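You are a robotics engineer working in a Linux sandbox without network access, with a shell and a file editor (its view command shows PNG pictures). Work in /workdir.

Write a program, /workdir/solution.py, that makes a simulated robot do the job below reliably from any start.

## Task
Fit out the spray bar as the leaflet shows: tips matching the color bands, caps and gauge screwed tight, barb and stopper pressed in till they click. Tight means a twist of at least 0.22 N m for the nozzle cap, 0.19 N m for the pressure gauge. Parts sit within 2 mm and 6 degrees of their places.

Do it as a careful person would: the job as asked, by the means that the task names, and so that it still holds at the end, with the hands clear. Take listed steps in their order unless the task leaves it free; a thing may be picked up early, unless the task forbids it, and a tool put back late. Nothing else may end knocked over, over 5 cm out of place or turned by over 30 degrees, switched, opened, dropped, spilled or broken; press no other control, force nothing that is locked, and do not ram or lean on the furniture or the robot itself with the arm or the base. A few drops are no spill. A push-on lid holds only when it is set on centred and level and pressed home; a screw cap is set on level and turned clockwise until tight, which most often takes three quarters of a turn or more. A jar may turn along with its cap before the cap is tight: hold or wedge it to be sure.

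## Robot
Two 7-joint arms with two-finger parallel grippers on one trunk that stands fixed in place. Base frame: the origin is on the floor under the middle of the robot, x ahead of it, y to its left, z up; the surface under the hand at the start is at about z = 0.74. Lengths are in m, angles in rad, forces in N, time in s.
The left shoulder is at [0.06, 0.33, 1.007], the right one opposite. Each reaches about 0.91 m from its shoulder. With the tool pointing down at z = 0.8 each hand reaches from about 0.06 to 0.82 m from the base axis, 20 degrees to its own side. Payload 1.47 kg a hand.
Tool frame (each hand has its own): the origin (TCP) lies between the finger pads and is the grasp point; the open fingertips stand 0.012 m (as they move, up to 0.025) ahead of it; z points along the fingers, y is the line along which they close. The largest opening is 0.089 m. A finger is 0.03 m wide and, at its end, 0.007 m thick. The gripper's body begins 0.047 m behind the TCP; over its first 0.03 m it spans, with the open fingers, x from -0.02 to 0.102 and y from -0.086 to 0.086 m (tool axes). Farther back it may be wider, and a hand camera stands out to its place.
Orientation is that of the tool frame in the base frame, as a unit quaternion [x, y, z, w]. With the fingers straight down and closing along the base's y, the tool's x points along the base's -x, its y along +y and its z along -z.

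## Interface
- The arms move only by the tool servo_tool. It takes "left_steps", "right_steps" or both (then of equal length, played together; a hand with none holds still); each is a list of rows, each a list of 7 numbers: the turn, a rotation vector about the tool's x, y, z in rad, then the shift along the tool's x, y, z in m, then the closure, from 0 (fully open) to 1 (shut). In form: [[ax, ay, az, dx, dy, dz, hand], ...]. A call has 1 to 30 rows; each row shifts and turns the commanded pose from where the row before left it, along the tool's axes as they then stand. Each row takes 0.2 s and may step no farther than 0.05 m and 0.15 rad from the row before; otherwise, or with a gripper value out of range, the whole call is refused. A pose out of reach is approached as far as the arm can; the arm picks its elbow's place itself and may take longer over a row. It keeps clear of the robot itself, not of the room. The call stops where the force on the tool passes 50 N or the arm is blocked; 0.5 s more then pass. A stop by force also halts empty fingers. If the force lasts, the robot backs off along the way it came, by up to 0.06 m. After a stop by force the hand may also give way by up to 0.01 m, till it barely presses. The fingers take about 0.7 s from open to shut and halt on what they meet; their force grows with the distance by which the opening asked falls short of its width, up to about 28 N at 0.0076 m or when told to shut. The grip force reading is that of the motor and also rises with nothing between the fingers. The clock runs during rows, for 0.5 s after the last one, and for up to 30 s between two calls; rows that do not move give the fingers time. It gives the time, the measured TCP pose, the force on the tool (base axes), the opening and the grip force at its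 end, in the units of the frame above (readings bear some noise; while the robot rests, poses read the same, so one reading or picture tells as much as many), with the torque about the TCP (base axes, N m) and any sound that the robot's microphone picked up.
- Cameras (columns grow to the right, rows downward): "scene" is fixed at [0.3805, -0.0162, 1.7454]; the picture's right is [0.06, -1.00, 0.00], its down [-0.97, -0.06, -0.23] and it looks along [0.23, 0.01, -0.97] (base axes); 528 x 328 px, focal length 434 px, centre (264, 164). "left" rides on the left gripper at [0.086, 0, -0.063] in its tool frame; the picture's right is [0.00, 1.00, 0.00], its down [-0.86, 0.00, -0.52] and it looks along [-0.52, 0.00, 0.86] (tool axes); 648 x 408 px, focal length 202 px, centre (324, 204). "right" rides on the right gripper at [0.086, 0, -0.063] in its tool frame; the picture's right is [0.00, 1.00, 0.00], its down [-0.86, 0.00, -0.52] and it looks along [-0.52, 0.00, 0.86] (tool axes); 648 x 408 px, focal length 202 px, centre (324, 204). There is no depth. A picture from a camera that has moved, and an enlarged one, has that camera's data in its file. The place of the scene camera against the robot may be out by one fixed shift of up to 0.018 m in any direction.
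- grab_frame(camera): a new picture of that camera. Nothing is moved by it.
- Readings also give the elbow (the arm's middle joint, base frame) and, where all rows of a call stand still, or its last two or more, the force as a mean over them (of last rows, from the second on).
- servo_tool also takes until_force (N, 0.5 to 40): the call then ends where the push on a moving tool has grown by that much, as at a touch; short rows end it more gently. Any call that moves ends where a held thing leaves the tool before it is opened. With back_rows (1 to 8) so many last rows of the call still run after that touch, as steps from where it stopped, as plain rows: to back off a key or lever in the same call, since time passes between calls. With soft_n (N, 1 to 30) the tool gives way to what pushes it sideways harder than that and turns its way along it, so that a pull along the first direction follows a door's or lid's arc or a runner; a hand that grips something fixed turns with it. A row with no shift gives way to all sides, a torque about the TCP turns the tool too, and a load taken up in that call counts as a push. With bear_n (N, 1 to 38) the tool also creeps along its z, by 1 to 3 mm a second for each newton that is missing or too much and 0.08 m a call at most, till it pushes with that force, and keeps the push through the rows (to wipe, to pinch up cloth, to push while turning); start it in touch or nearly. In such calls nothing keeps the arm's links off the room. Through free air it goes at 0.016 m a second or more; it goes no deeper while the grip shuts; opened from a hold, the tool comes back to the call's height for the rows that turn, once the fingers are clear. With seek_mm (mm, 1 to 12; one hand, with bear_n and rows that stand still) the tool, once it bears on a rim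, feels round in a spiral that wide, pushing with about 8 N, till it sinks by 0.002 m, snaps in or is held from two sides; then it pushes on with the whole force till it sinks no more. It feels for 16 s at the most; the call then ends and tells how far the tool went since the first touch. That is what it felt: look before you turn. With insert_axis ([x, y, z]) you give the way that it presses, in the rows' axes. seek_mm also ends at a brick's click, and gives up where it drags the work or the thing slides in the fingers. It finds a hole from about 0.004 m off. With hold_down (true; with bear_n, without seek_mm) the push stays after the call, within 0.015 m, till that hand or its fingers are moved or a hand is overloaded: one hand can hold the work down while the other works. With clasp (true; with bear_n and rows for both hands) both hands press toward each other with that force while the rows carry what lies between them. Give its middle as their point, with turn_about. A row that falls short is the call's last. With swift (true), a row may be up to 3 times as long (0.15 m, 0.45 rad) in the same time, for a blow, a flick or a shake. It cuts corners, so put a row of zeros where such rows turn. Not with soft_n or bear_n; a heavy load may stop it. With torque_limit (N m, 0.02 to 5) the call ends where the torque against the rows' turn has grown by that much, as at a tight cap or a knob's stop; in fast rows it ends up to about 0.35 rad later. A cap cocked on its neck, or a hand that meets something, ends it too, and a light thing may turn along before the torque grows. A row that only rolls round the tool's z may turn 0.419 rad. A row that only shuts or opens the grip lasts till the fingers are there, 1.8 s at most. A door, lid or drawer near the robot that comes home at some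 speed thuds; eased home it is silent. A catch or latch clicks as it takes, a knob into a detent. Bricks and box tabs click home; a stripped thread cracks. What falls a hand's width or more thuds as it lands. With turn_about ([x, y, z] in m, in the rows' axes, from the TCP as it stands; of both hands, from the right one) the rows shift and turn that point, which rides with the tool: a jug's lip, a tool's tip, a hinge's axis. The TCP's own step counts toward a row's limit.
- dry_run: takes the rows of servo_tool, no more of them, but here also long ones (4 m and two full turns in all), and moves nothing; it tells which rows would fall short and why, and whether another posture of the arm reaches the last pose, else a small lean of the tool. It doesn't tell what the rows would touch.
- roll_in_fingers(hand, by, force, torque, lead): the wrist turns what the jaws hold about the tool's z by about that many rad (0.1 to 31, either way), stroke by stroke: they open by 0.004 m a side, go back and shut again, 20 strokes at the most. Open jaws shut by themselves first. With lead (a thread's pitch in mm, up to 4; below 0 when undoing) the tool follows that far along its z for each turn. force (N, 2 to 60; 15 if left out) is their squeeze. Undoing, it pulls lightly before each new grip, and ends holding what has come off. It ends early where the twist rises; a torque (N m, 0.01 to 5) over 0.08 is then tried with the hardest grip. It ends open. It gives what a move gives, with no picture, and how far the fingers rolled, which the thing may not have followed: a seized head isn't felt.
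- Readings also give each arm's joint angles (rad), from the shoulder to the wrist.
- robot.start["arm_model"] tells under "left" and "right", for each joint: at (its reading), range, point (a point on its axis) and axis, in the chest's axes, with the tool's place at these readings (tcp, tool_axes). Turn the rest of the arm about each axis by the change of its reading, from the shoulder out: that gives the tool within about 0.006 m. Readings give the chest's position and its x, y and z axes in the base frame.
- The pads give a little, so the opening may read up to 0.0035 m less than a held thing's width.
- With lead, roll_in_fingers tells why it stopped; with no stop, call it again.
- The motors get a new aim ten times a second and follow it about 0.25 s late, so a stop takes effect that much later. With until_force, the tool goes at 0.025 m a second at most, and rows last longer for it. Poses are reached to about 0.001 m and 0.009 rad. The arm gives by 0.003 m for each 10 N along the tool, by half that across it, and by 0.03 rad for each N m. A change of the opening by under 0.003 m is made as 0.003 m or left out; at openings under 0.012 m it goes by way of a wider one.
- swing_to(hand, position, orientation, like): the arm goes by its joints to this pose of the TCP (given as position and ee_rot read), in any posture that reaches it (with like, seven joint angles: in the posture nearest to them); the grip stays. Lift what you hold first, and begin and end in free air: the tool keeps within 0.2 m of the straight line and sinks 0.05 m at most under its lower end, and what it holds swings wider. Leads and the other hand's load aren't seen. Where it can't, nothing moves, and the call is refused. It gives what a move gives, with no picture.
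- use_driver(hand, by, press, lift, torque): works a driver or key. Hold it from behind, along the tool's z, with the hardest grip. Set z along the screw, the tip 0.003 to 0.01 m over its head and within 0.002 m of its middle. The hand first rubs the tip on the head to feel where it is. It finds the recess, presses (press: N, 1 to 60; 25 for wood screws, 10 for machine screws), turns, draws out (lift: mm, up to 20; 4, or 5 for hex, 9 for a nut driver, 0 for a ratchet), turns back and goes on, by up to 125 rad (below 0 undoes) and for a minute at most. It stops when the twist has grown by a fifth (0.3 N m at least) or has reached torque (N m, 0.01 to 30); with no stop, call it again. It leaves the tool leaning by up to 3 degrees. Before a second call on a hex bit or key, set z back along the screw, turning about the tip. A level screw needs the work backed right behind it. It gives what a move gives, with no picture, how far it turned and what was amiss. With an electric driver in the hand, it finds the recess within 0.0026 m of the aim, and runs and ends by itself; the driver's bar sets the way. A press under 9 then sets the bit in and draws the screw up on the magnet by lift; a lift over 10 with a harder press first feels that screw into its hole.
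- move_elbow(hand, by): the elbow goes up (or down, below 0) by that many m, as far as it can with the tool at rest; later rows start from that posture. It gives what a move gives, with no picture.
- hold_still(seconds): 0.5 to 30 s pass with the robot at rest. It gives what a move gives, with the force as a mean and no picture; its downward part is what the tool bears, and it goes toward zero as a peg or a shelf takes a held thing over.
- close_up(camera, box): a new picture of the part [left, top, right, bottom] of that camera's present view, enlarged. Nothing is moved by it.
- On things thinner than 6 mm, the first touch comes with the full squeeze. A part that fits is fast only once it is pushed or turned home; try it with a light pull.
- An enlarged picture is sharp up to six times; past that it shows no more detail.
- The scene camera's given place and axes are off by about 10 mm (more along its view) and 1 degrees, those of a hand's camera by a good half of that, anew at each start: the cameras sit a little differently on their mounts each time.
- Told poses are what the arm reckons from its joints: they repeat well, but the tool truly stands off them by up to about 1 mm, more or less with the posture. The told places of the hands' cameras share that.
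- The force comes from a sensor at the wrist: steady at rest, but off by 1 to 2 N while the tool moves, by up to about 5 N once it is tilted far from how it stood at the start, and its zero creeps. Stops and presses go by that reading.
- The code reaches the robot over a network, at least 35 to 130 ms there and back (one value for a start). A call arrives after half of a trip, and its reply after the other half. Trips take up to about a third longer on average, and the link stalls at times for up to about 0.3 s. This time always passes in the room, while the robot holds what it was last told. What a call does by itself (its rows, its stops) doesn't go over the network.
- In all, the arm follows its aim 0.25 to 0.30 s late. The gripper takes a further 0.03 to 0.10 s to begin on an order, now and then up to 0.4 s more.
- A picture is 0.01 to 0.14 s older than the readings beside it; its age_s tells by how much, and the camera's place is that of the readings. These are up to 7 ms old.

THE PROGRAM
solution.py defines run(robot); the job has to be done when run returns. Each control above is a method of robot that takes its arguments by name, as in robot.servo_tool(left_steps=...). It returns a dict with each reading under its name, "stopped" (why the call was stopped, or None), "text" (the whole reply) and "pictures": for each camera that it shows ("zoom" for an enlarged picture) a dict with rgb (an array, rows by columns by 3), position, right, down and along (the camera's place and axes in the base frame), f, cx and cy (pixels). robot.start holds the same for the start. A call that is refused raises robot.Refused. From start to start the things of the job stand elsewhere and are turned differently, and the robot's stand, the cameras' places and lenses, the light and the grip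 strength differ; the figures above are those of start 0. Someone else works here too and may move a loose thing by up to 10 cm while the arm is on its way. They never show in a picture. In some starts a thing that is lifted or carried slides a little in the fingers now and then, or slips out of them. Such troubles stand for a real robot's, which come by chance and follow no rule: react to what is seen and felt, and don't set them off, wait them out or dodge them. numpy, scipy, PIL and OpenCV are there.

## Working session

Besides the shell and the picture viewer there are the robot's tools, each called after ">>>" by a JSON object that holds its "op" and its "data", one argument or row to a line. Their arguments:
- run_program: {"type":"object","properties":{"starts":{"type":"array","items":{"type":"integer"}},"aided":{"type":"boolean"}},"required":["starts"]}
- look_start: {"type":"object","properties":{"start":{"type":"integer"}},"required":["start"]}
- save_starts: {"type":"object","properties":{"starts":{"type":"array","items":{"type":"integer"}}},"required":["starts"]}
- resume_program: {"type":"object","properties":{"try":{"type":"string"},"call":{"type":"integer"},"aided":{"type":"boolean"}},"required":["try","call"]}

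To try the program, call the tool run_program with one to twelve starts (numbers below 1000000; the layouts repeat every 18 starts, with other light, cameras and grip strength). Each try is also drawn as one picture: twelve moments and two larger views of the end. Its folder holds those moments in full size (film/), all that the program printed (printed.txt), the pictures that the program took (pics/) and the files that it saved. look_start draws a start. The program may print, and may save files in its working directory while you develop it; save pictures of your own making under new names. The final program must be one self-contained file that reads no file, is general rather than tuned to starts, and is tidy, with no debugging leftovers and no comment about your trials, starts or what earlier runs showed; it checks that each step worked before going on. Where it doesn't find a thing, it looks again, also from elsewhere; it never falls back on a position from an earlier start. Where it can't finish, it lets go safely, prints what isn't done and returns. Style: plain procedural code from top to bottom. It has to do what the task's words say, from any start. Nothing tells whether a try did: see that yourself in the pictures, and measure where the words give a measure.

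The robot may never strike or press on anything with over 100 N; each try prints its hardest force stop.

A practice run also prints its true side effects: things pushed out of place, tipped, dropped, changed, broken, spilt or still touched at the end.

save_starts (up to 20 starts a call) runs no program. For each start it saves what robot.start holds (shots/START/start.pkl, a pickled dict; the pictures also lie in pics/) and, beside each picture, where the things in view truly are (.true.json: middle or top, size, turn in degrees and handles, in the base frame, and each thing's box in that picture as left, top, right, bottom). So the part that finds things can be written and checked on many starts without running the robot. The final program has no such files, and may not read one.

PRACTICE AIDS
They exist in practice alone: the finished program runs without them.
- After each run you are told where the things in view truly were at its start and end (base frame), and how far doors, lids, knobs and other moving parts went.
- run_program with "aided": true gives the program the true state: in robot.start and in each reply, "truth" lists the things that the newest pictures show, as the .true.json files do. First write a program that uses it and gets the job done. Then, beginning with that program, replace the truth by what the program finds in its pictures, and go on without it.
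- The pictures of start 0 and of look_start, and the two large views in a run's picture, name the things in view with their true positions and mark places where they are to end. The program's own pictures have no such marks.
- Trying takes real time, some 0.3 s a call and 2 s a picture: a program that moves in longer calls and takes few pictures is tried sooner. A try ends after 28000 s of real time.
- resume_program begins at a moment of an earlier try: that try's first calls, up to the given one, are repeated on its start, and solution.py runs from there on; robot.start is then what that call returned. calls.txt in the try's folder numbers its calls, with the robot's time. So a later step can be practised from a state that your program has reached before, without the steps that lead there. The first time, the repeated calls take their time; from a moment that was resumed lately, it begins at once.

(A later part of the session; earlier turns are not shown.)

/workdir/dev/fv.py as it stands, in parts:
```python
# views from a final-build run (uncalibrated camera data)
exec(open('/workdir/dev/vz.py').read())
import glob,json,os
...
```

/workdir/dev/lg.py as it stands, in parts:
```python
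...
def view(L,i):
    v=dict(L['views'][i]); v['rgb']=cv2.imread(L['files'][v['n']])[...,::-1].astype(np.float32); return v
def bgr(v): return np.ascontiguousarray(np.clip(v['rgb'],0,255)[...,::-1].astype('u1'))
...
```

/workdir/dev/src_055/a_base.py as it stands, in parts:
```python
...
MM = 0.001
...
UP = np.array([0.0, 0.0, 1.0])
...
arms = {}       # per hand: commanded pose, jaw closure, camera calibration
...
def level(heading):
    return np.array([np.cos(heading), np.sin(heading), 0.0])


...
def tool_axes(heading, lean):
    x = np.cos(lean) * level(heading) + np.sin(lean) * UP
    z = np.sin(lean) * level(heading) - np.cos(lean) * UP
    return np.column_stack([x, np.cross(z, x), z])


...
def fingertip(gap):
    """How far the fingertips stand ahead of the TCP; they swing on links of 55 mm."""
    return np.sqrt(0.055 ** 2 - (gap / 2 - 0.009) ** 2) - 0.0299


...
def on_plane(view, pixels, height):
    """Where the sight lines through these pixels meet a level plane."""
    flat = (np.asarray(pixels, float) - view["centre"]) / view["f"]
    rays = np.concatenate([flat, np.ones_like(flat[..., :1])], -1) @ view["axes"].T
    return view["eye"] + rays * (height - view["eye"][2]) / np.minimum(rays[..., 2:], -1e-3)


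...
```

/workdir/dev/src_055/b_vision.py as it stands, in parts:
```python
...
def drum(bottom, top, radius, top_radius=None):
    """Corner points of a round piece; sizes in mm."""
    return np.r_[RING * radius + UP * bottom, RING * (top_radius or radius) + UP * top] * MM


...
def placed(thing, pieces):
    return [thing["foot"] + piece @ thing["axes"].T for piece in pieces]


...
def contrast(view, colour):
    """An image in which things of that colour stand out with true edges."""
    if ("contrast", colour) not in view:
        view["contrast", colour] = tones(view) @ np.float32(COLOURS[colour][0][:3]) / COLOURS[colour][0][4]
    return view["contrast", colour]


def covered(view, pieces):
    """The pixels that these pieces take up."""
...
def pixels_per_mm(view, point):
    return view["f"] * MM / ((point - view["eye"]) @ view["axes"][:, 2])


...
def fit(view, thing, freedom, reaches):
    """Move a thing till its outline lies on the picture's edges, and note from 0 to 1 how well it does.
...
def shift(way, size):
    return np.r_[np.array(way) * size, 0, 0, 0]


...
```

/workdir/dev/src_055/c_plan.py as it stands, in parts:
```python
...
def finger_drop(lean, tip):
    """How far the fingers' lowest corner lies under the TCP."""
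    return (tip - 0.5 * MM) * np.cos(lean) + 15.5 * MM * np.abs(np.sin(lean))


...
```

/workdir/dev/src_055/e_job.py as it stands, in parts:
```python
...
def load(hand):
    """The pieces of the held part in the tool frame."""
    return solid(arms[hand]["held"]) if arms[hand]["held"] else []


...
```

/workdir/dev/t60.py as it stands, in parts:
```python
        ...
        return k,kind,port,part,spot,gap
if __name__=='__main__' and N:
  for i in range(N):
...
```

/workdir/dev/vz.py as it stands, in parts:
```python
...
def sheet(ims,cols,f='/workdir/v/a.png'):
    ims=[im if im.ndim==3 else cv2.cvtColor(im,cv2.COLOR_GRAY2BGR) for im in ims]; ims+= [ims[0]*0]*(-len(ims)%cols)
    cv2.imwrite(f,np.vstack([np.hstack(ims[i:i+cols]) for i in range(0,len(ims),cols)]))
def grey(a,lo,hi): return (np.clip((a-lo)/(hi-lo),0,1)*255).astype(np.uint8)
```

```bash
cd /workdir && cmp solution.py dev/final_055.py; awk '$2>=1020' runs/056_start170/notes.txt | cut -c1-220; python3 - <<'E'
import sys; sys.path.insert(0,'/workdir/dev')
from lg import *
L=load('runs/056_start170')
for rng,h in ((range(1060,1070),'left'),(range(1137,1148),'right')):
    for i in rng:
        c,a,r=L['log'][i]
        if h+'_position' in r: print(i+1,c,{k:(len(v) if 'steps' in k else v) for k,v in a.items() if k not in('insert_axis','orientation','like')},np.round(np.array(r[h+'_position'])*1e3,1),r[h+'_wrist_force'],r.get('heard'),(r.get('stopped') or '')[:60], np.round(r[h+'_joint angles'],2))
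E
sed -n 338,382p dev/src/e_job.py
```

```text
1658 1026 held barb [0.9, 0.1] 0.87 slid [1.2, 0.1, 0.2] -0.72 0.97 17.5
1658 1027 port inlet [0.8, 0.7] 0.99
1668 1033 feed [0.0, 0.0] 2.16 30.38 [-0.4, 0.2] [1.2, -0.2, -0.9]
1670 1034 bear 10.0 {} [0.3, 0.5, -0.2] [-0.9, -2.9, 10.0] 17.5  
1672 1035 bear 2.0 {'soft_n': 3.0} [-0.6, -0.4, -9.4] [1.1, -0.1, -1.1] 17.5  
1672 1035 sought 11.55 20.98 [-0.3, -0.3]
1677 1038 gate [20.2, 65.4] [1.1, 0.6, -0.3, 2.0, 0.8, -0.6, -0.3]
1690 1046 sits barb [-0.6, -0.9, 1.1] 0.95
1703 1055 bear 25.0 {'soft_n': 3.0} [2.2, -0.6, -0.7] [-1.8, 0.5, 25.6] 0.0  
1706 1056 bear 2.0 {'soft_n': 3.0} [-1.5, 0.3, 0.4] [2.7, -1.1, 2.1] 0.0  
1706 1056 tamp 1.84 [-1.4, 0.2] [20.0, 30.0] 
1718 1066 bear 38.0 {'soft_n': 3.0} [-0.4, 0.1, -0.6] [1.2, -0.7, -0.1] 0.0 snap stopped in row 12 (left hand): the arm was blocked; the commanded pose is now the measured
1721 1067 bear 2.0 {'soft_n': 3.0} [-0.1, 0.0, -0.7] [0.3, -0.2, 1.9] 0.0  
1721 1067 tamp 1.84 [-0.1, 0.0] [20.0, 30.0] snap
1737 1078 close [('stopper', 0.81)]
1737 1078 PLAN stopper [475.1, -312.4] 90 relay right 3.68 [-88.2, -30.0, 40.0, 60.0] 0.5 -18.0 0.98
1744 1083 hover stopper [-0.2, -0.1, 0.0] 0.67
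1751 1086 down False [-0.2, 0.8, 0.2] [0.9, 0.2, -1.0]
1753 1088 shut 23.9 27.8 [0.6, 0.1, -0.8]
1766 1095 held stopper [0.0, -0.1] 0.65 slid [1.6, -0.2, -0.8] -3.57 0.71 23.9
1771 1097 set [-0.2, 1.0, 0.9] [0.8, 0.3, -0.5]
1777 1100 gate [40.0, 60.0] [-0.3, 0.6, 0.9, 1.8, -2.4, 0.1, 1.9]
1786 1106 close [('stopper', 0.69)]
1786 1106 PLAN stopper [530.4, 1.1] 0  right 0.37 [40.0, 30.0, 10.0, 30.0] 7.5 0.0 1.0
1790 1111 hover stopper [-0.2, -0.4, 0.0] 0.9
1796 1114 down False [0.4, -0.8, 0.3] [0.8, 0.3, -0.7]
1800 1117 shut 23.9 28.1 [0.6, 0.0, -0.7]
1809 1123 held stopper [-0.1, -0.1] 0.57 slid [-4.5, -0.4, -2.7] 7.95 0.63 23.9
1809 1124 port flush port [-0.4, -0.1] 0.73
1818 1129 feed [0.0, 0.0] 6.5 0.54 [-0.3, -0.3] [1.0, 0.5, -0.4]
1824 1136 sits stopper [0.0, 0.6, 0.2] 0.9
1833 1144 bear 25.0 {'soft_n': 3.0} [1.4, 0.5, -1.2] [1.0, 0.1, -0.4] 0.0 snap stopped in row 6 (right hand): the force on the tool passed its limit at 50 N (the reading
1836 1145 bear 2.0 {'soft_n': 3.0} [1.7, 0.1, -1.4] [-0.6, 0.2, 2.3] 0.0  
1836 1145 tamp 2.24 [1.8, 0.0] [10.0, 30.0] snap
1061 servo_tool {'left_steps': 1, 'until_force': 6.0} [750.7 185.9 883.3] [1.9, -0.4, -1.3] None  [ 0.01  0.66  0.32  1.53 -0.8   0.68  1.14]
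1062 servo_tool {'left_steps': 1} [750.7 185.9 883.5] [1.9, -0.4, -1.4] None  [ 0.01  0.66  0.32  1.53 -0.8   0.68  1.14]
1063 servo_tool {'left_steps': 1} [750.7 185.9 883.5] [1.9, -0.3, -1.4] None  [ 0.01  0.66  0.32  1.53 -0.8   0.68  1.14]
1064 servo_tool {'left_steps': 1} [751.3 185.3 883.3] [1.9, -0.9, -1.4] None  [ 0.02  0.66  0.32  1.54 -0.81  0.67  1.15]
1065 servo_tool {'left_steps': 16, 'until_force': 4.0} [751.9 185.3 874.5] [1.2, -0.9, -1.1] None stopped in row 11 (left hand): the force on the tool changed [ 0.02  0.67  0.31  1.54 -0.82  0.66  1.16]
1066 servo_tool {'left_steps': 12, 'bear_n': 38.0, 'soft_n': 3.0} [750.9 185.5 873.9] [1.2, -0.7, -0.1] snap stopped in row 12 (left hand): the arm was blocked; the comm [ 0.04  0.66  0.28  1.56 -0.84  0.62  1.19]
1067 servo_tool {'left_steps': 10, 'bear_n': 2.0, 'soft_n': 3.0} [751.2 185.4 873.8] [0.3, -0.2, 1.9] None  [ 0.04  0.66  0.28  1.56 -0.84  0.61  1.19]
1068 servo_tool {'left_steps': 3} [751.4 185.5 886.5] [1.5, -0.5, -1.2] None  [ 0.03  0.65  0.3   1.54 -0.8   0.66  1.14]
1069 servo_tool {'left_steps': 9} [589.9 219.9 998.4] [1.8, -0.8, -1.2] None  [-0.1  -0.05  0.38  2.16 -0.48  0.64  0.96]
1070 swing_to {'hand': 'left', 'position': [0.43978443163331615, 0.38, 1.0]} [439.3 379.9 999.6] [2.2, 0.1, -1.2] None  [ 0.38 -0.49 -0.42  2.41 -0.3   1.03  0.47]
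1138 servo_tool {'right_steps': 5} [ 751.2 -249.8  857.7] [0.6, 0.2, -0.8] None  [-0.3   0.66  0.45  1.72 -0.58  0.33  0.33]
1140 servo_tool {'right_steps': 1, 'until_force': 6.0} [ 751.1 -249.9  856.5] [0.9, 0.1, -0.9] None  [-0.3   0.66  0.45  1.72 -0.58  0.33  0.32]
1141 servo_tool {'right_steps': 1} [ 751.1 -249.9  856.5] [0.7, 0.2, -1.0] None  [-0.3   0.66  0.45  1.72 -0.58  0.33  0.32]
1142 servo_tool {'right_steps': 1} [ 751.1 -249.9  856.5] [0.7, 0.2, -0.8] None  [-0.3   0.66  0.45  1.72 -0.58  0.33  0.32]
1143 servo_tool {'right_steps': 17, 'until_force': 4.0} [ 751.3 -250.   847.7] [0.2, 0.0, 0.1] None stopped in row 10 (right hand): the force on the tool change [-0.29  0.68  0.44  1.72 -0.59  0.31  0.33]
1144 servo_tool {'right_steps': 12, 'bear_n': 25.0, 'soft_n': 3.0} [ 752.4 -249.4  846.5] [1.0, 0.1, -0.4] snap stopped in row 6 (right hand): the force on the tool passed  [-0.28  0.68  0.42  1.72 -0.6   0.29  0.34]
1145 servo_tool {'right_steps': 8, 'bear_n': 2.0, 'soft_n': 3.0} [ 752.7 -249.8  846.3] [-0.6, 0.2, 2.3] None  [-0.28  0.68  0.42  1.72 -0.6   0.28  0.34]
1146 servo_tool {'right_steps': 3} [ 752.7 -249.8  859.3] [0.8, 0.1, -1.1] None  [-0.3   0.66  0.45  1.71 -0.57  0.34  0.32]
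1147 servo_tool {'right_steps': 11} [ 596.2 -268.   999.1] [0.7, 0.2, -1.0] None  [-0.67 -0.13  0.77  2.26  0.26  0.47 -0.25]
1148 swing_to {'hand': 'right', 'position': [0.43978443163331615, -0.38, 1.0]} [ 439.6 -379.4 1000.1] [0.6, 0.3, -0.8] None  [ 0.38 -0.5  -0.42  2.42 -0.3   1.03  0.47]
    return {"kind": kind, "foot": port["foot"] - UP * seat_of(kind)[0], "axes": np.eye(3)}


def top_of(kind):
    """How far a seated part stands over its port's rim."""
    return max(piece[:, 2].max() for piece in KINDS[kind][1] + KINDS[kind][2]) - seat_of(kind)[0]


def look_into(port, kind):
    """Whether a look from straight above shows the part upright in its port."""
    top = port["foot"] + UP * max(0, top_of(kind))
    hand, pose = plan_tamping(port, top[2] - port["foot"][2] + 0.018)
    put_to_work(hand)
    arms[hand]["closure"] = 0.75
    come_down(hand, in_the_clear(hand, stand_back(hand, pose, top, radius_of(kind) + 4 * MM), pose)[0])
    view, part = view_of(hand, top, 6 if radius_of(kind) < 0.015 else 4), seated(port, kind)
    seen = fit(view, part, [shift((1, 0, 0), 0.002), shift((0, 1, 0), 0.002), shift(UP, 0.002)], (3, 2, 1, 0.6, 0.4))
    note("sits", kind, (seen["foot"] - part["foot"]) / MM, seen["match"])
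    return seen["match"] > LOOKALIKES.get(kind, 0.25) and across(seen["foot"], part["foot"]) < 3 * MM


def tamp(port, kind, force, aside=0.0):
    """Press on a part in its port with the edge of the shut fingertips.

    Returns how far over its seat it stays, or None if it is not felt there.
    """
    hand, pose = plan_tamping(port, top_of(kind))
    put_to_work(hand)
    pose = unwound(hand, (pose[0] + level(pose[1]) * aside, *pose[1:]))
    above = raised(pose, 0.012 - min(0, top_of(kind)))
    come_down(hand, above, pose)
    set_jaws(hand, 0)
    settle(hand, above, 0.6 * MM, 2)
    felt = move_upright(hand, pose[0][2] - (3 if kind == "gasket" else 8) * MM, 4.0, 15 * MM) or kind == "gasket"
    over = press(hand, force, 2.4, soft_n=3.0) - pose[0][2] if felt else None
    note("tamp", felt and over / MM, (tool_pose(hand)[0] - pose[0])[:2] / MM, np.degrees(pose[1:]), world["heard"])
    glide(hand, raised(aim(hand), 0.015))
    return over


def press_home(port, kind):
    """Seat a gasket, or press the barb or the stopper till it clicks; returns whether the part was there."""
    for force, aside in ((25.0, 0), (38.0, 0), (38.0, 2.5 * MM), (38.0, -2.5 * MM)):
        over = tamp(port, kind, force, aside)
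        if over is None:
```

```bash
cd /workdir && for f in runs/0[3-5]*/notes.txt; do awk -v F=${f:5:12} '/held gauge/{h=$0; getline; if($3=="port"){getline; g=$0; getline; n=$0; sub(/^ *[0-9]+ [0-9]+ /,"",h); sub(/^ *[0-9]+ [0-9]+ /,"",g); sub(/^ *[0-9]+ [0-9]+ /,"",n); print F,h,"|",substr(g,1,34),"|",substr(n,1,30)}}' $f; done | sed 's/held gauge //; s/feed \[0.0, 0.0\]//' | sort -k4,4n | awk '{print}' | (head -22; echo ...; tail -n +1 | awk 'NR%8==0' | head -12); grep -l "no longer on its port" runs/*/printed.txt
```

```text
031_start66/ [-0.4, 0.9] 0.27 slid [2.4, -1.5, 0.8] 0.62 0.29 49.6 |  True -6.7 23.21 [1 | bear 10.0 {} 2.0 [1.0, 0.5, 0.
036_start85/ [2.0, 0.5] 0.34 slid [-0.2, 0.1, -3.9] 0.93 0.6 50.0 |  True 6.34 18.14 [- | turn 30.14 -1.2 7.52 [-1.2, -0
031_start69/ [2.0, -1.1] 0.42 slid [1.0, -0.3, -2.0] 0.2 0.55 49.6 |  True 6.28 9.84 [1. | turn 60.09 -0.41 6.68 [2.9, 1.
047_start126 [1.2, 0.0] 0.43 slid [-1.7, -0.1, -4.8] 2.55 0.65 49.6 |  5.47 15.79 [-0.6,  | turn 59.97 -1.5 6.97 -0.02 Fal
036_start78/ [1.2, 0.0] 0.44 slid [-1.6, -0.1, -3.6] 2.77 0.78 49.5 |  True 6.4 10.44 [0. | turn 60.19 -0.6 7.01 [-2.8, -1
045_start106 [2.4, -0.6] 0.45 slid [-1.9, 0.2, -4.5] 3.22 0.9 49.7 |  True 0.09 15.77 [1 | bear 10.0 {} 2.0 [1.2, 1.9, -4
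045_start114 [1.1, 0.0] 0.45 slid [-1.5, 0.1, -4.1] 2.7 0.76 49.9 |  True 6.6 10.31 [0. | turn 60.04 -1.1 7.71 [-0.8, -2
030_start57/ [1.1, 0.0] 0.46 slid [0.6, -0.5, -2.0] -0.2 0.74 49.0 |  True 6.3 10.28 [0. | turn 60.15 -2.39 8.7 [-1.0, -1
044_start103 [0.6, -0.3] 0.46 slid [3.6, -0.1, -3.2] -3.54 0.77 49.9 |  True 6.3 13.73 [-0 | turn 29.87 0.0 6.29 [2.3, -1.0
056_start167 [1.6, -1.4] 0.46 slid [-3.1, 0.2, -4.5] 5.46 0.81 49.2 |  0.21 16.52 [0.0, 0 | bear 10.0 {} [0.2, 1.7, -6.5] 
036_start87/ [2.7, -1.0] 0.47 slid [-1.4, 0.0, -3.9] 3.74 0.67 49.6 |  True 2.81 14.45 [0 | bear 10.0 {} 2.0 [0.9, 1.3, -3
044_start105 [1.6, -1.0] 0.47 slid [-2.6, 0.2, -4.2] 3.64 0.67 49.6 |  True 1.31 15.46 [0 | bear 10.0 {} 1.9 [1.0, 1.3, -5
045_start115 [1.5, -0.1] 0.47 slid [-3.1, 0.0, -3.3] 5.53 0.57 49.1 |  True 7.82 8.39 [0. | turn 59.9 0.0 7.76 [1.7, -1.2,
036_start77/ [2.7, -1.2] 0.48 slid [-1.8, 0.0, -4.0] 4.98 0.81 49.2 |  True 0.9 15.51 [0. | bear 10.0 {} 2.0 [0.4, 1.5, -5
045_start112 [2.2, -1.5] 0.48 slid [-2.1, -0.1, -4.1] 5.22 0.84 49.6 |  True 1.39 14.89 [0 | bear 10.0 {} 2.0 [0.2, 2.2, -5
054_start141 [1.8, 0.2] 0.49 slid [1.5, -0.2, -2.3] -0.26 0.71 49.6 |  7.0 9.16 [0.9, -0. | turn 59.56 -0.3 7.29 0.02 Fals
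039_start89/ [0.6, -0.3] 0.5 slid [-3.0, 0.0, -4.5] 3.64 0.72 49.9 |  True 6.3 10.4 [-0. | turn 59.98 -0.4 6.7 [-1.0, 0.8
031_start74/ [1.1, -0.7] 0.52 slid [-1.0, -0.1, -2.9] 2.49 0.67 49.0 |  True 3.57 13.32 [1 | bear 10.0 {} 2.0 [0.3, 0.4, -0
045_start113 [2.1, -1.0] 0.52 slid [-2.5, 0.1, -4.4] 4.8 0.87 49.1 |  True 6.49 9.92 [0. | turn 50.4 -0.19 6.68 [2.1, 2.3
039_start94/ [2.5, -1.2] 0.53 slid [-1.5, -0.1, -3.6] 4.96 0.81 49.6 |  True 6.3 10.38 [0. | turn 29.96 -0.2 6.49 [-1.7, -1
030_start59/ [2.5, -1.2] 0.54 slid [-2.1, 0.1, -4.3] 5.2 0.85 49.1 |  True 0.3 17.1 [0.1 | bear 10.0 {} 2.0 [0.9, 1.7, -6
031_start67/ [2.0, -1.1] 0.54 slid [-2.3, -0.1, -3.8] 4.71 0.85 49.5 |  True 6.29 10.45 [1 | turn 49.85 0.09 6.19 [6.6, -3.
...
runs/055_start167/printed.txt
```

```bash
cd /workdir && sed -n 20,47p dev/src/b_vision.py; sed -n 92,298p dev/src/b_vision.py; grep -n "^def seat_of" -A8 dev/src/*.py; grep -n "^def in_the_hand" -A22 dev/src/*.py; cat dev/lg.py
```

```text
    return np.array([(x, y, z) for x in xs for y in ys for z in zs]) * MM


# Limits on (log red/green, log blue/green, log brightness), each taken against the table's:
# three weights, the least sum, and the sum's margin in a plain case.
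COLOURS = {
    "yellow": [(0, -1, 0, 0.21, 0.35), (-1, -1, 0, 0.09, 0.15), (1, 0, 0, -0.12, 0.15)],
    "wood": [(0, -1, 0, 0.3, 0.25), (1, 0, 0, 0.12, 0.12)],
    "orange": [(1, 0.3, 0, 0.33, 0.2), (0, -1, 0, 0.27, 0.2), (1, 1, 0, -0.12, 0.15)],
    "red": [(1, 0, 0, 0.45, 0.45), (0, 1, 0, -0.33, 0.12), (1, -2, 0, 0.3, 0.3)],
    "green": [(-1, -1, 0, 0.45, 0.45), (-1, 0, 0, 0.1, 0.2)],
    "blue": [(-1, 1, 0, 0.28, 0.28), (0, 1, 0, 0.1, 0.15)],
    "purple": [(1, 1, 0, 0.4, 0.4), (0, 1, 0, 0.15, 0.15), (1, 0, 0, 0.1, 0.15)],
    "black": [(0.7, -0.7, -1, 0.28, 0.25), (1, 0, 0, -0.04, 0.06), (-1, 0, 0, -0.4, 0.1), (0, 1, 0, -0.35, 0.1)],
    "metal": [(1, -1, 0.3, 0.08, 0.25)],
    "paper": [(0, 0.4, 1, 0.05, 0.2), (0, 1, 0, -0.45, 0.1), (1, -1, 0, 0.12, 0.08)],
    "white": [(1.2, -1.2, 1, 0.28, 0.3), (0, 1, 0, -0.5, 0.1), (1, -1, 0, 0.08, 0.08), (-1, 0, 0, -0.45, 0.1)],
}

# The heights of a part's pieces count from its foot, the end that goes in first.
TIP = [drum(0, 4, 9.2), drum(4, 18, 6.5), drum(18, 20, 6.5, 4.5)]
GAUGE_FACES = [drum(43, 44.5, 24.3), drum(21.5, 22, 24)]
GAUGE_BODY = [drum(22.5, 44, 24.9), drum(12, 22.5, 7.9), drum(0, 12, 5.8)]
BARB = [drum(0.4, 34, 7.9), drum(14, 26, 13)] + [drum(low, low + 8, 9.2, 7.6) for low in (34, 42, 50)]
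STOPPER = [drum(0, 12.5, 5.9), drum(12.5, 26.5, 11.8), drum(26.5, 28, 11.8, 10.3)]

# Per kind: its colour, the pieces in that colour, its other pieces, and the tilts at which it rests,
# the usual one first.

def radius_of(kind):
    return max(piece[:, 0].max() for piece in KINDS[kind][1] + KINDS[kind][2])


def middle(thing):
    points = np.concatenate(solid(thing))
    heights = (points - thing["foot"]) @ thing["axes"][:, 2]
    return thing["foot"] + thing["axes"][:, 2] * (heights.min() + heights.max()) / 2


def resting(kind, tilt, heading, floor):
    """A thing of that kind over the origin, tilted toward the heading and touching the floor."""
    thing = {"kind": kind, "foot": np.zeros(3), "axes": Rotation.from_euler("yz", [tilt, heading]).as_matrix()}
    thing["foot"] = UP * (floor - np.concatenate(solid(thing))[:, 2].min())
    return thing


def gripper_pieces(gap):
    """The gripper's boxes in the tool frame; the two finger plates come first."""
    face, tip = gap / 2 / MM, fingertip(gap) / MM
    fingers = [((-15.5, 15.5), (0, 7), (-42, -0.5)), ((-9, 9), (7, 12.5), (-42, -6)), ((-16, 16), (0, 20), (-75, -40)),
               ((-8, 8), (15, 38), (-80, -48)), ((-8, 8), (15, min(58, 88 - face)), (-90, -60))]
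    return ([block(xs, side * (face + np.array(ys)), tip + np.array(zs)) for xs, ys, zs in fingers for side in (-1, 1)]
            + [block((-20, 22), (-52, 52), (-77, -47)), block((-29, 29), (-52, 52), (-100, -77)),
               block((-38, 38), (-52, 52), (-160, -100)), block((-58, -33), (-16, 16), (-118, -83)),
               block((22, 112), (-16, 16), (-100, -57)), block((-50, 50), (-50, 50), (-300, -160))])


def chroma(rgb):
    logs = np.log(rgb + 6)
    return np.stack([logs[..., 0] - logs[..., 1], logs[..., 2] - logs[..., 1]], -1)


def tones(view):
    """Hue and brightness of each pixel against the table's."""
    if "tones" not in view:
        glare = (view["rgb"][..., :2].min(2) > 252) * np.clip((240 - view["rgb"][..., 2]) / 20, 0, 1)
        rgb = cv2.GaussianBlur(view["rgb"] + glare[..., None] * np.float32([64, 64, 0]), (0, 0), 0.6)
        hue, light = chroma(rgb), np.log(rgb + 6).mean(2)
        table = arms[view["hand"]]["table"]
        for width in (0.12, 0.06):
            bare = (np.abs(hue - table).max(2) < width) & (light > 3.7)
            table = np.median(hue[bare], 0) if bare.mean() > 0.03 else table
        usual = np.median(light[bare]) if bare.any() else np.median(light)
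        bare = (bare & (np.abs(light - usual) < 0.35)).astype(np.float32)
        lit, share = (cv2.blur(cv2.blur(image, (91, 91)), (91, 91)) for image in (bare * (light - usual), bare))
        view["tones"] = np.dstack([hue - table, light - usual - lit / (share + 0.05)]).astype(np.float32)
    return view["tones"]


def likeness(view, colour):
    """How well each pixel matches a colour: about 1 where it does, below 0 where it doesn't."""
    if ("likeness", colour) not in view:
        limits = np.array(COLOURS[colour], np.float32)
        view["likeness", colour] = ((tones(view) @ limits[:, :3].T - limits[:, 3]) / limits[:, 4]).min(2)
    return view["likeness", colour]


def contrast(view, colour):
    """An image in which things of that colour stand out with true edges."""
    if ("contrast", colour) not in view:
        view["contrast", colour] = tones(view) @ np.float32(COLOURS[colour][0][:3]) / COLOURS[colour][0][4]
    return view["contrast", colour]


def covered(view, pieces):
    """The pixels that these pieces take up."""
    mask = np.zeros(view["rgb"].shape[:2], np.uint8)
    for piece in pieces:
        if ((piece - view["eye"]) @ view["axes"][:, 2]).min() > 0.01:
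            cv2.fillConvexPoly(mask, cv2.convexHull(project(view, piece).astype(np.int32)), 1)
    return mask > 0


def grown(mask, size):
    return cv2.dilate(mask.astype(np.uint8), np.ones((size, size), np.uint8)) > 0


def own_fingers(view):
    if "fingers" not in view:
        place, axes = view["tool"]
        mask = covered(view, placed({"foot": place, "axes": axes}, gripper_pieces(view["opening"])[:10]))
        view["fingers"] = grown(mask, 7)
    return view["fingers"]


def pixels_per_mm(view, point):
    return view["f"] * MM / ((point - view["eye"]) @ view["axes"][:, 2])


# ---------------------------------------------------------------- fitting shapes to pictures

def outline(view, pieces, plain=()):
    """Points on the outline of some convex pieces, and the outline's normals in the picture.

    The plain pieces have no outline of their own; they only hide what lies behind them.
    """
    hulls, points, normals, owners = [], [], [], []
    for number, piece in enumerate(list(pieces) + list(plain)):
        corners = cv2.convexHull(project(view, piece).astype(np.float32), returnPoints=False)[:, 0]
        loop = piece[np.r_[corners, corners[0]]]
        flat = project(view, loop)
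        sides = np.diff(flat, axis=0)
        facing = unit(np.column_stack([sides[:, 1], -sides[:, 0]]) + 1e-12)
        way = np.r_[0, np.cumsum(np.linalg.norm(sides, axis=1))]
        stops = np.arange(0.5, way[-1], max(1.0, way[-1] / 150, pixels_per_mm(view, piece[0])))
        hulls.append((facing, (facing * flat[:-1]).sum(1), np.linalg.norm(piece.mean(0) - view["eye"])))
        points.append(np.column_stack([np.interp(stops, way, column) for column in loop.T]))
        normals.append(facing[np.searchsorted(way, stops) - 1])
        owners.append(np.full(len(stops), number))
    points, normals, owners = np.concatenate(points), np.concatenate(normals), np.concatenate(owners)
    beside, depths = project(view, points) + normals, np.array([hull[2] for hull in hulls])[owners]
    free = (owners < len(pieces)) & in_picture(view, beside, 3) & (sample(own_fingers(view), beside) == 0)
    for number, (facing, limits, depth) in enumerate(hulls):
        if number < len(pieces):
            free &= (owners == number) | ((beside @ facing.T - limits).max(1) > 0)
        else:
            free &= (depths < depth) | (((beside - 4 * normals) @ facing.T - limits).max(1) > 0)
    return points[free], normals[free]


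def on_its_side(thing):
    return abs(thing["axes"][2, 2]) < 0.75


def aspect(view, thing):
    """The colour by which a thing is told, the pieces that show in it, and those that only hide them.

    A cap on its head shows its dark hollow.  A gauge shows its dial or its back; on its side it shows
    its stem and the middle of its case, whose polished flanks mirror the table.
    """
    colour, (shown, plain) = KINDS[thing["kind"]][0], (placed(thing, pieces) for pieces in KINDS[thing["kind"]][1:3])
    if thing["kind"] == "cap" and thing["axes"][2, 2] < -0.9:
        return colour, placed(thing, [drum(0, 0, 14)]), []
    if thing["kind"] != "gauge":
        return colour, shown, plain
    if on_its_side(thing):
        return "metal", placed(thing, [drum(22.5, 44, 22.5)]) + plain[1:], []
    return colour, [min(shown, key=lambda face: np.linalg.norm(face.mean(0) - view["eye"]))], plain


def outline_of(view, thing):
    """A thing's outline, with that of any hole through it."""
    points, normals = outline(view, *aspect(view, thing)[1:])
    rims = placed(thing, np.split(HOLES[thing["kind"]], 2)) if thing["kind"] in HOLES else []
    for rim, other in zip(rims, rims[::-1]):
        pixels, beyond = project(view, rim), project(view, other)
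        shown = np.array([inside(pixel, beyond) > 0 for pixel in pixels]) & (sample(own_fingers(view), pixels) == 0)
        points, normals = np.r_[points, rim[shown]], np.r_[normals, unit(pixels.mean(0) - pixels[shown])]
    return points, normals


def passes_for_a_cap(view, cap):
    """Whether a lying cap has sharper edges than a shadow, and a standing one shows a hollow only when on its head."""
    if on_its_side(cap):
        points, normals = outline_of(view, cap)
        return np.median(find_edges(contrast(view, "black"), project(view, points), normals, 3.0)[1]) > 0.28
    top = cap["foot"] + UP * max(0, 17 * MM * cap["axes"][2, 2])
    light = sample(tones(view)[..., 2], project(view, top + RING[:, None] * np.linspace(9.5, 14.5, 11)[:, None] * MM))
    return (np.median(np.ptp(light, axis=1)) > 0.35) == (cap["axes"][2, 2] < 0)


def fit(view, thing, freedom, reaches):
    """Move a thing till its outline lies on the picture's edges, and note from 0 to 1 how well it does.

    Each row of freedom is a shift and a turn by which the thing may well be off; reaches are in mm.
    """
    colour = aspect(view, thing)[0]
    image, thing, freedom = contrast(view, colour), dict(thing), np.array(freedom)
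    total, stiff = np.zeros(len(freedom)), 3 * np.eye(len(freedom))
    on_its_mesh = thing["kind"] == "strainer" and on_its_side(thing)
    for reach in reaches:
        pivot = np.concatenate(aspect(view, thing)[1]).mean(0)
        scale = pixels_per_mm(view, pivot)
        edges = outline(view, solid(thing)) if on_its_mesh else outline_of(view, thing)
        rows, misses = edge_equations(view, image, *edges, pivot, max(1.5, reach * scale), 0.05)
        step = robust_step(rows @ freedom.T, misses, stiff, -stiff @ total, max(0.5, reach * scale / 5))
        total += step
        move = step @ freedom
        turn = Rotation.from_rotvec(move[3:]).as_matrix()
        thing.update(foot=pivot + move[:3] + turn @ (thing["foot"] - pivot), axes=turn @ thing["axes"])
    points, normals = outline_of(view, thing)
    if len(points) < 12:
        return dict(thing, match=0.0)
    pixels = project(view, points)
    misses, steepness = find_edges(image, pixels, normals, max(2.0, 1.5 * scale))
    filled = sample(likeness(view, colour), pixels - max(1.5, scale) * normals) > 0
    return dict(thing, match=float(np.mean(filled * (steepness > 0.06) / (1 + (misses / max(1.0, 0.7 * scale)) ** 2))))


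def shift(way, size):
    return np.r_[np.array(way) * size, 0, 0, 0]


def twist(way, size):
    return np.r_[0, 0, 0, np.array(way) * size]


ON_A_FLOOR = [shift((1, 0, 0), 0.02), shift((0, 1, 0), 0.02), twist(UP, 0.7)]


def pegs():
    return [{"foot": rack["foot"] + rack["axes"][:, 1] * along, "axes": rack["axes"]}
            for rack in world["racks"] if rack["kind"] == "peg rack" for along in PEG_PLACES]


dev/src/c_plan.py:21:def seat_of(kind):
dev/src/c_plan.py-22-    return np.array(SEATS[kind.split()[-1]]) * MM
dev/src/c_plan.py-23-
dev/src/c_plan.py-24-
dev/src/c_plan.py-25-def grips_for(kind):
dev/src/c_plan.py-26-    """The sound ways to hold a kind of part between the pads.
dev/src/c_plan.py-27-
dev/src/c_plan.py-28-    Each has the tool's lean while the part is upright, the part's foot in the tool frame, the width
dev/src/c_plan.py-29-    held, how well the pads cover it, and the height of the fingers' lowest corner over the foot.
dev/src/e_job.py:5:def in_the_hand(hand):
dev/src/e_job.py-6-    """The held part's pose in the room."""
dev/src/e_job.py-7-    (place, axes), held = tool_pose(hand), arms[hand]["held"]
dev/src/e_job.py-8-    return {"kind": held["kind"], "foot": place + axes @ held["foot"], "axes": axes @ held["axes"]}
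dev/src/e_job.py-9-
dev/src/e_job.py-10-
dev/src/e_job.py-11-def against_the_hand(hand, part):
dev/src/e_job.py-12-    """A part's pose in the tool frame."""
dev/src/e_job.py-13-    place, axes = tool_pose(hand)
dev/src/e_job.py-14-    return {"kind": part["kind"], "foot": (part["foot"] - place) @ axes, "axes": axes.T @ part["axes"]}
dev/src/e_job.py-15-
dev/src/e_job.py-16-
dev/src/e_job.py-17-def holding(hand):
dev/src/e_job.py-18-    held = arms[hand]["held"]
dev/src/e_job.py-19-    return held is not None and held["width"] - 2.2 * MM < opening(hand) < held["width"] + 4 * MM
dev/src/e_job.py-20-
dev/src/e_job.py-21-
dev/src/e_job.py-22-def gripping(hand):
dev/src/e_job.py-23-    """Whether the held part is still between the jaws, however it may have slid."""
dev/src/e_job.py-24-    return arms[hand]["held"] is not None and opening(hand) > FULL_OPEN * (1 - arms[hand]["closure"]) + 2 * MM
dev/src/e_job.py-25-
dev/src/e_job.py-26-
dev/src/e_job.py-27-def jaw_gap(hand):
import pickle,glob,cv2,numpy as np,json,os,sys
def rundir(n):
    return sorted(glob.glob('/workdir/runs/%03d_*'%n))[0] if isinstance(n,int) else n
def load(n):
    d=rundir(n); L=pickle.load(open(d+'/log.pkl','rb'))
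    fs=[f for f in sorted(glob.glob(d+'/pics/*.png'),key=lambda f:int(os.path.basename(f).split('_')[0])) if not os.path.basename(f).startswith('000_')]
    n=sum(len(r['_pics']) for c,a,r in L['log']); fs=fs[len(fs)-n:] if n else fs
    L['files']=fs; L['dir']=d; L['k']=int(d.split('start')[-1].split('_')[0])
    return L
def view(L,i):
    v=dict(L['views'][i]); v['rgb']=cv2.imread(L['files'][v['n']])[...,::-1].astype(np.float32); return v
def bgr(v): return np.ascontiguousarray(np.clip(v['rgb'],0,255)[...,::-1].astype('u1'))
def truth(k):
    T={}
    for c in ('scene','left','right'):
        t=json.load(open('/workdir/shots/%d/pics/000_%s.true.json'%(k%18,c)))
        for e in (t if isinstance(t,list) else t['things']):
            p=e['centre']; T[(e['name'],tuple(p))]=e
    return list(T.values())
```

```bash
cd /workdir && cat > /tmp/g1.py <<'E'
exec(open('/workdir/dev/vz.py').read())
import re,ast
def cases(pat):
    for d in sorted(glob.glob(pat)):
        if not os.path.exists(d+'/log.pkl'): continue
        L=load(d); N=L['notes']
        for i,n in enumerate(N):
            if ' held gauge ' in n and i+2<len(N) and ' port ' in N[i+1]:
                call=int(n.split()[1]); k=[j for j,v in enumerate(L['views']) if v['call']==call]
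                pl=[m for m in N[:i] if 'PLAN gauge' in m]
                if not k or not pl: continue
                m=re.search(r'held gauge (\[.*?\]) (\S+) slid (\[.*?\]) (\S+) (\S+)',n)
                yield d,L,k[0],[ast.literal_eval(x) for x in m.groups()],pl[-1],N[i+1:i+8]
if __name__=='__main__':
    out=[]
    for d,L,k,m,pl,nx in cases('/workdir/runs/0[3-5]*'):
        v=view(L,k); out.append(dict(d=d[-12:],v=v,m=m,pl=pl,nx=nx,table=L['arms'][v['hand']].get('table')))
        v['rgb']=v['rgb'].astype(np.uint8)
    pickle.dump(out,open('/tmp/gauges.pkl','wb')); print(len(out))
    out.sort(key=lambda o:o['m'][1]); ims=[]
    for o in out[1:13]+out[-3:]:
        v=dict(o['v'],rgb=o['v']['rgb'].astype(np.float32)); arms[v['hand']]={'table':o['table']}
        a=cv2.resize(np.hstack([bgr(v)[:,130:520],cv2.cvtColor(grey(contrast(v,'white'),-3,6),8)[:,130:520]]),None,fx=.55,fy=.55,interpolation=cv2.INTER_AREA)
        cv2.putText(a,'%s %.2f'%(o['d'],o['m'][1]),(2,14),0,0.5,(0,255,255),1); ims.append(a)
    sheet(ims,3)
E
python3 /tmp/g1.py
```

```text
67
```

View /workdir/v/a.png

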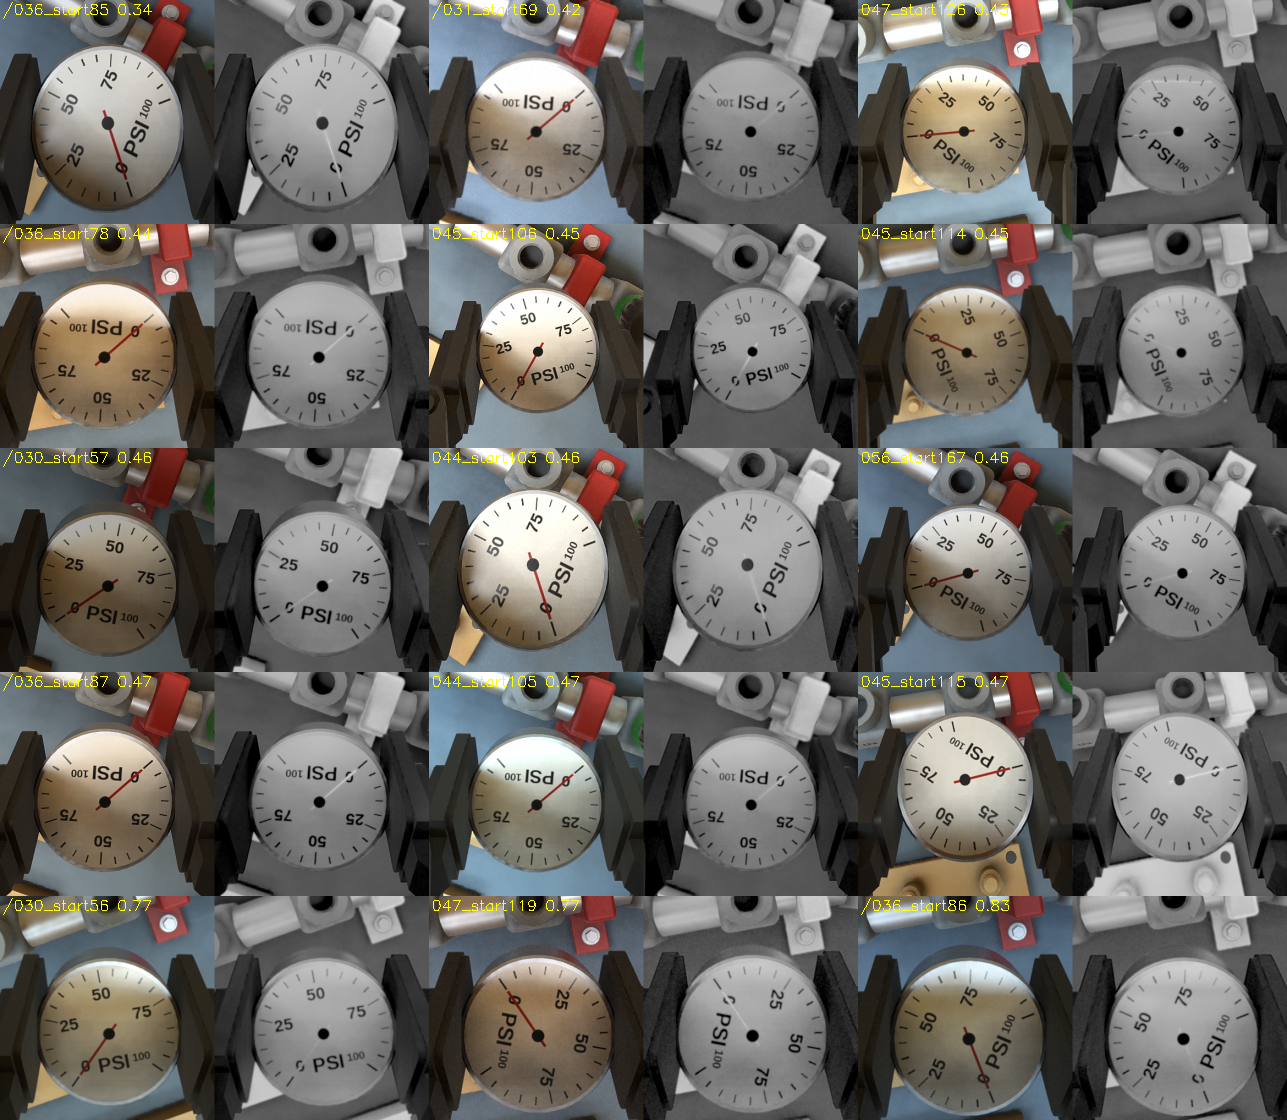

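```bash
cd /workdir && cat > /tmp/g2.py <<'E'
exec(open('/workdir/dev/vz.py').read())
def on_its_hub(view, gauge):
    dial = placed(gauge, [drum(44, 44, 6)])
    top = dial[0].mean(0)
    size, red = pixels_per_mm(view, top), np.log(view["rgb"][..., 0] + 6)
    spots = cv2.GaussianBlur(red, (0, 0), 3 * size) - cv2.GaussianBlur(red, (0, 0), 1.5 * size)
    _, depth, _, pixel = cv2.minMaxLoc(spots, covered(view, dial).astype(np.uint8))
    return dict(gauge, foot=gauge["foot"] + on_plane(view, np.add(pixel, 0.5), top[2]) - top), depth
R=[]
for o in pickle.load(open('/tmp/gauges.pkl','rb')):
    v=dict(o['v'],rgb=o['v']['rgb'].astype(np.float32)); arms[v['hand']]={'table':o['table']}
    place,axes=v['tool']; heading=np.arctan2(axes[0,1],-axes[1,1]); lean=np.arctan2(axes[2,0],-axes[2,2])
    lowest=float(o['pl'].split()[-3])*MM
    z=place[2]-finger_drop(lean,fingertip(v['opening']))-lowest
    # the view is centred on the part's middle
    g={'kind':'gauge','axes':np.eye(3),'foot':on_plane(v,np.array(v['rgb'].shape[1::-1])/2,z+0.02225)-UP*0.02225}
    T=tool_axes(heading,0); side=level(heading+np.pi/2)
    g['foot']=g['foot']-side*((g['foot']-place)@side)
    still=fit(v,g,[shift(level(heading),0.004),shift(side,0.002)],(3,1.5,0.8,0.4))
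    hub,depth=on_its_hub(v,g)
    a,b=((t['foot']-g['foot'])@T/MM for t in (still,hub))
    R.append(np.r_[a[:2],b[:2],depth,o['m'][0]])
    if o['m'][1]<0.5 or np.hypot(*b[:2])>1.5: print(o['d'],o['m'][0],o['m'][1],'still',a[:2].round(1),round(still['match'],2),'hub',b[:2].round(1),round(depth,2),[n.split(None,2)[2][:46] for n in o['nx'][1:3]])
R=np.array(R); print('mean',R.mean(0).round(2),'sd',R.std(0).round(2),'min depth',R[:,4].min())
E
python3 /tmp/g2.py
```

```text
/030_start57 [1.1, 0.0] 0.46 still [ 1.9 -1.1] 0.53 hub [0.4 0.1] 0.7 ['feed [0.0, 0.0] True 6.3 10.28 [0.9, 0.5] [2.3', 'turn 60.15 -2.39 8.7 [-1.0, -1.2, 2.9] 0.03 Fa']
/031_start64 [3.0, -0.2] 0.62 still [3.  0.3] 0.61 hub [1.7 0.1] 0.73 ['feed [0.0, 0.0] True 7.05 9.06 [-0.4, 0.9] [0.', 'turn 49.71 -0.51 7.55 [-1.4, -3.0, 0.1] 0.03 F']
/031_start66 [-0.4, 0.9] 0.27 still [-0.4  0.9] 0.27 hub [ 5.9 -0.5] 0.38 ['feed [0.0, 0.0] True -6.7 23.21 [1.9, 0.3] [0.', 'bear 10.0 {} 2.0 [1.0, 0.5, 0.0] [-4.7, 0.5, 9']
/031_start69 [2.0, -1.1] 0.42 still [ 2.1 -1. ] 0.45 hub [ 1. -0.] 0.61 ['feed [0.0, 0.0] True 6.28 9.84 [1.3, 1.5] [4.1', 'turn 60.09 -0.41 6.68 [2.9, 1.1, 3.1] 0.05 Fal']
/036_start77 [2.7, -1.2] 0.48 still [ 2.7 -1.2] 0.5 hub [ 1.5 -0. ] 0.67 ['feed [0.0, 0.0] True 0.9 15.51 [0.1, 1.2] [0.9', 'bear 10.0 {} 2.0 [0.4, 1.5, -5.5] [-1.3, -0.9,']
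/036_start78 [1.2, 0.0] 0.44 still [1.3 0. ] 0.39 hub [0.6 0.1] 0.64 ['feed [0.0, 0.0] True 6.4 10.44 [0.3, 0.0] [0.1', 'turn 60.19 -0.6 7.01 [-2.8, -1.5, 2.0] 0.05 Fa']
/036_start85 [2.0, 0.5] 0.34 still [1.8 0.5] 0.29 hub [0.2 0.2] 0.5 ['feed [0.0, 0.0] True 6.34 18.14 [-0.3, -0.3] [', 'turn 30.14 -1.2 7.52 [-1.2, -0.2, -0.6] -0.02 ']
/036_start87 [2.7, -1.0] 0.47 still [2.1 0.2] 0.39 hub [1.6 0.1] 0.68 ['feed [0.0, 0.0] True 2.81 14.45 [0.7, 0.6] [1.', 'bear 10.0 {} 2.0 [0.9, 1.3, -3.5] [-0.5, -0.3,']
/039_start94 [2.5, -1.2] 0.53 still [ 2.6 -1.2] 0.51 hub [1.7 0. ] 0.53 ['feed [0.0, 0.0] True 6.3 10.38 [0.0, 1.3] [-0.', 'turn 29.96 -0.2 6.49 [-1.7, -1.0, 2.3] 0.03 Fa']
044_start103 [0.6, -0.3] 0.46 still [2.2 0.6] 0.33 hub [0.7 0. ] 0.45 ['feed [0.0, 0.0] True 6.3 13.73 [-0.6, 0.2] [-2', 'turn 29.87 0.0 6.29 [2.3, -1.0, 1.3] 0.01 Fals']
044_start105 [1.6, -1.0] 0.47 still [ 1.5 -1.1] 0.44 hub [0.2 0. ] 0.64 ['feed [0.0, 0.0] True 1.31 15.46 [0.4, 0.9] [0.', 'bear 10.0 {} 1.9 [1.0, 1.3, -5.4] [0.6, 1.2, 8']
045_start106 [2.4, -0.6] 0.45 still [2.2 0.5] 0.59 hub [0.4 0.1] 0.68 ['feed [0.0, 0.0] True 0.09 15.77 [1.2, 1.4] [1.', 'bear 10.0 {} 2.0 [1.2, 1.9, -4.7] [-4.0, -1.0,']
045_start112 [2.2, -1.5] 0.48 still [ 2.3 -1.4] 0.5 hub [ 1.3 -0.1] 0.51 ['feed [0.0, 0.0] True 1.39 14.89 [0.1, 1.8] [0.', 'bear 10.0 {} 2.0 [0.2, 2.2, -5.3] [-3.0, 1.9, ']
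045_start114 [1.1, 0.0] 0.45 still [ 1.1 -0. ] 0.45 hub [0.5 0.1] 0.61 ['feed [0.0, 0.0] True 6.6 10.31 [0.3, -0.1] [0.', 'turn 60.04 -1.1 7.71 [-0.8, -2.6, 2.2] 0.02 Fa']
045_start115 [1.5, -0.1] 0.47 still [ 1.3 -0. ] 0.48 hub [ 1.1 -0.1] 0.59 ['feed [0.0, 0.0] True 7.82 8.39 [0.5, 0.0] [1.3', 'turn 59.9 0.0 7.76 [1.7, -1.2, 3.2] 0.03 False']
047_start126 [1.2, 0.0] 0.43 still [1.2 0. ] 0.43 hub [ 0.6 -0. ] 0.61 ['feed [0.0, 0.0] 5.47 15.79 [-0.6, 0.1] [-2.3, ', 'turn 59.97 -1.5 6.97 -0.02 False ']
054_start141 [1.8, 0.2] 0.49 still [1.9 0.1] 0.51 hub [1.2 0. ] 0.68 ['feed [0.0, 0.0] 7.0 9.16 [0.9, -0.4] [1.3, -0.', 'turn 59.56 -0.3 7.29 0.02 False ']
056_start167 [1.6, -1.4] 0.46 still [ 1.7 -1.4] 0.43 hub [ 0.8 -0.1] 0.67 ['feed [0.0, 0.0] 0.21 16.52 [0.0, 0.6] [1.6, 0.', 'bear 10.0 {} [0.2, 1.7, -6.5] [-0.2, 0.4, 8.4]']
mean [ 1.39 -0.33  0.65  0.    0.63  1.4  -0.32] sd [0.69 0.57 0.8  0.12 0.06 0.68 0.57] min depth 0.3770275115966797
```

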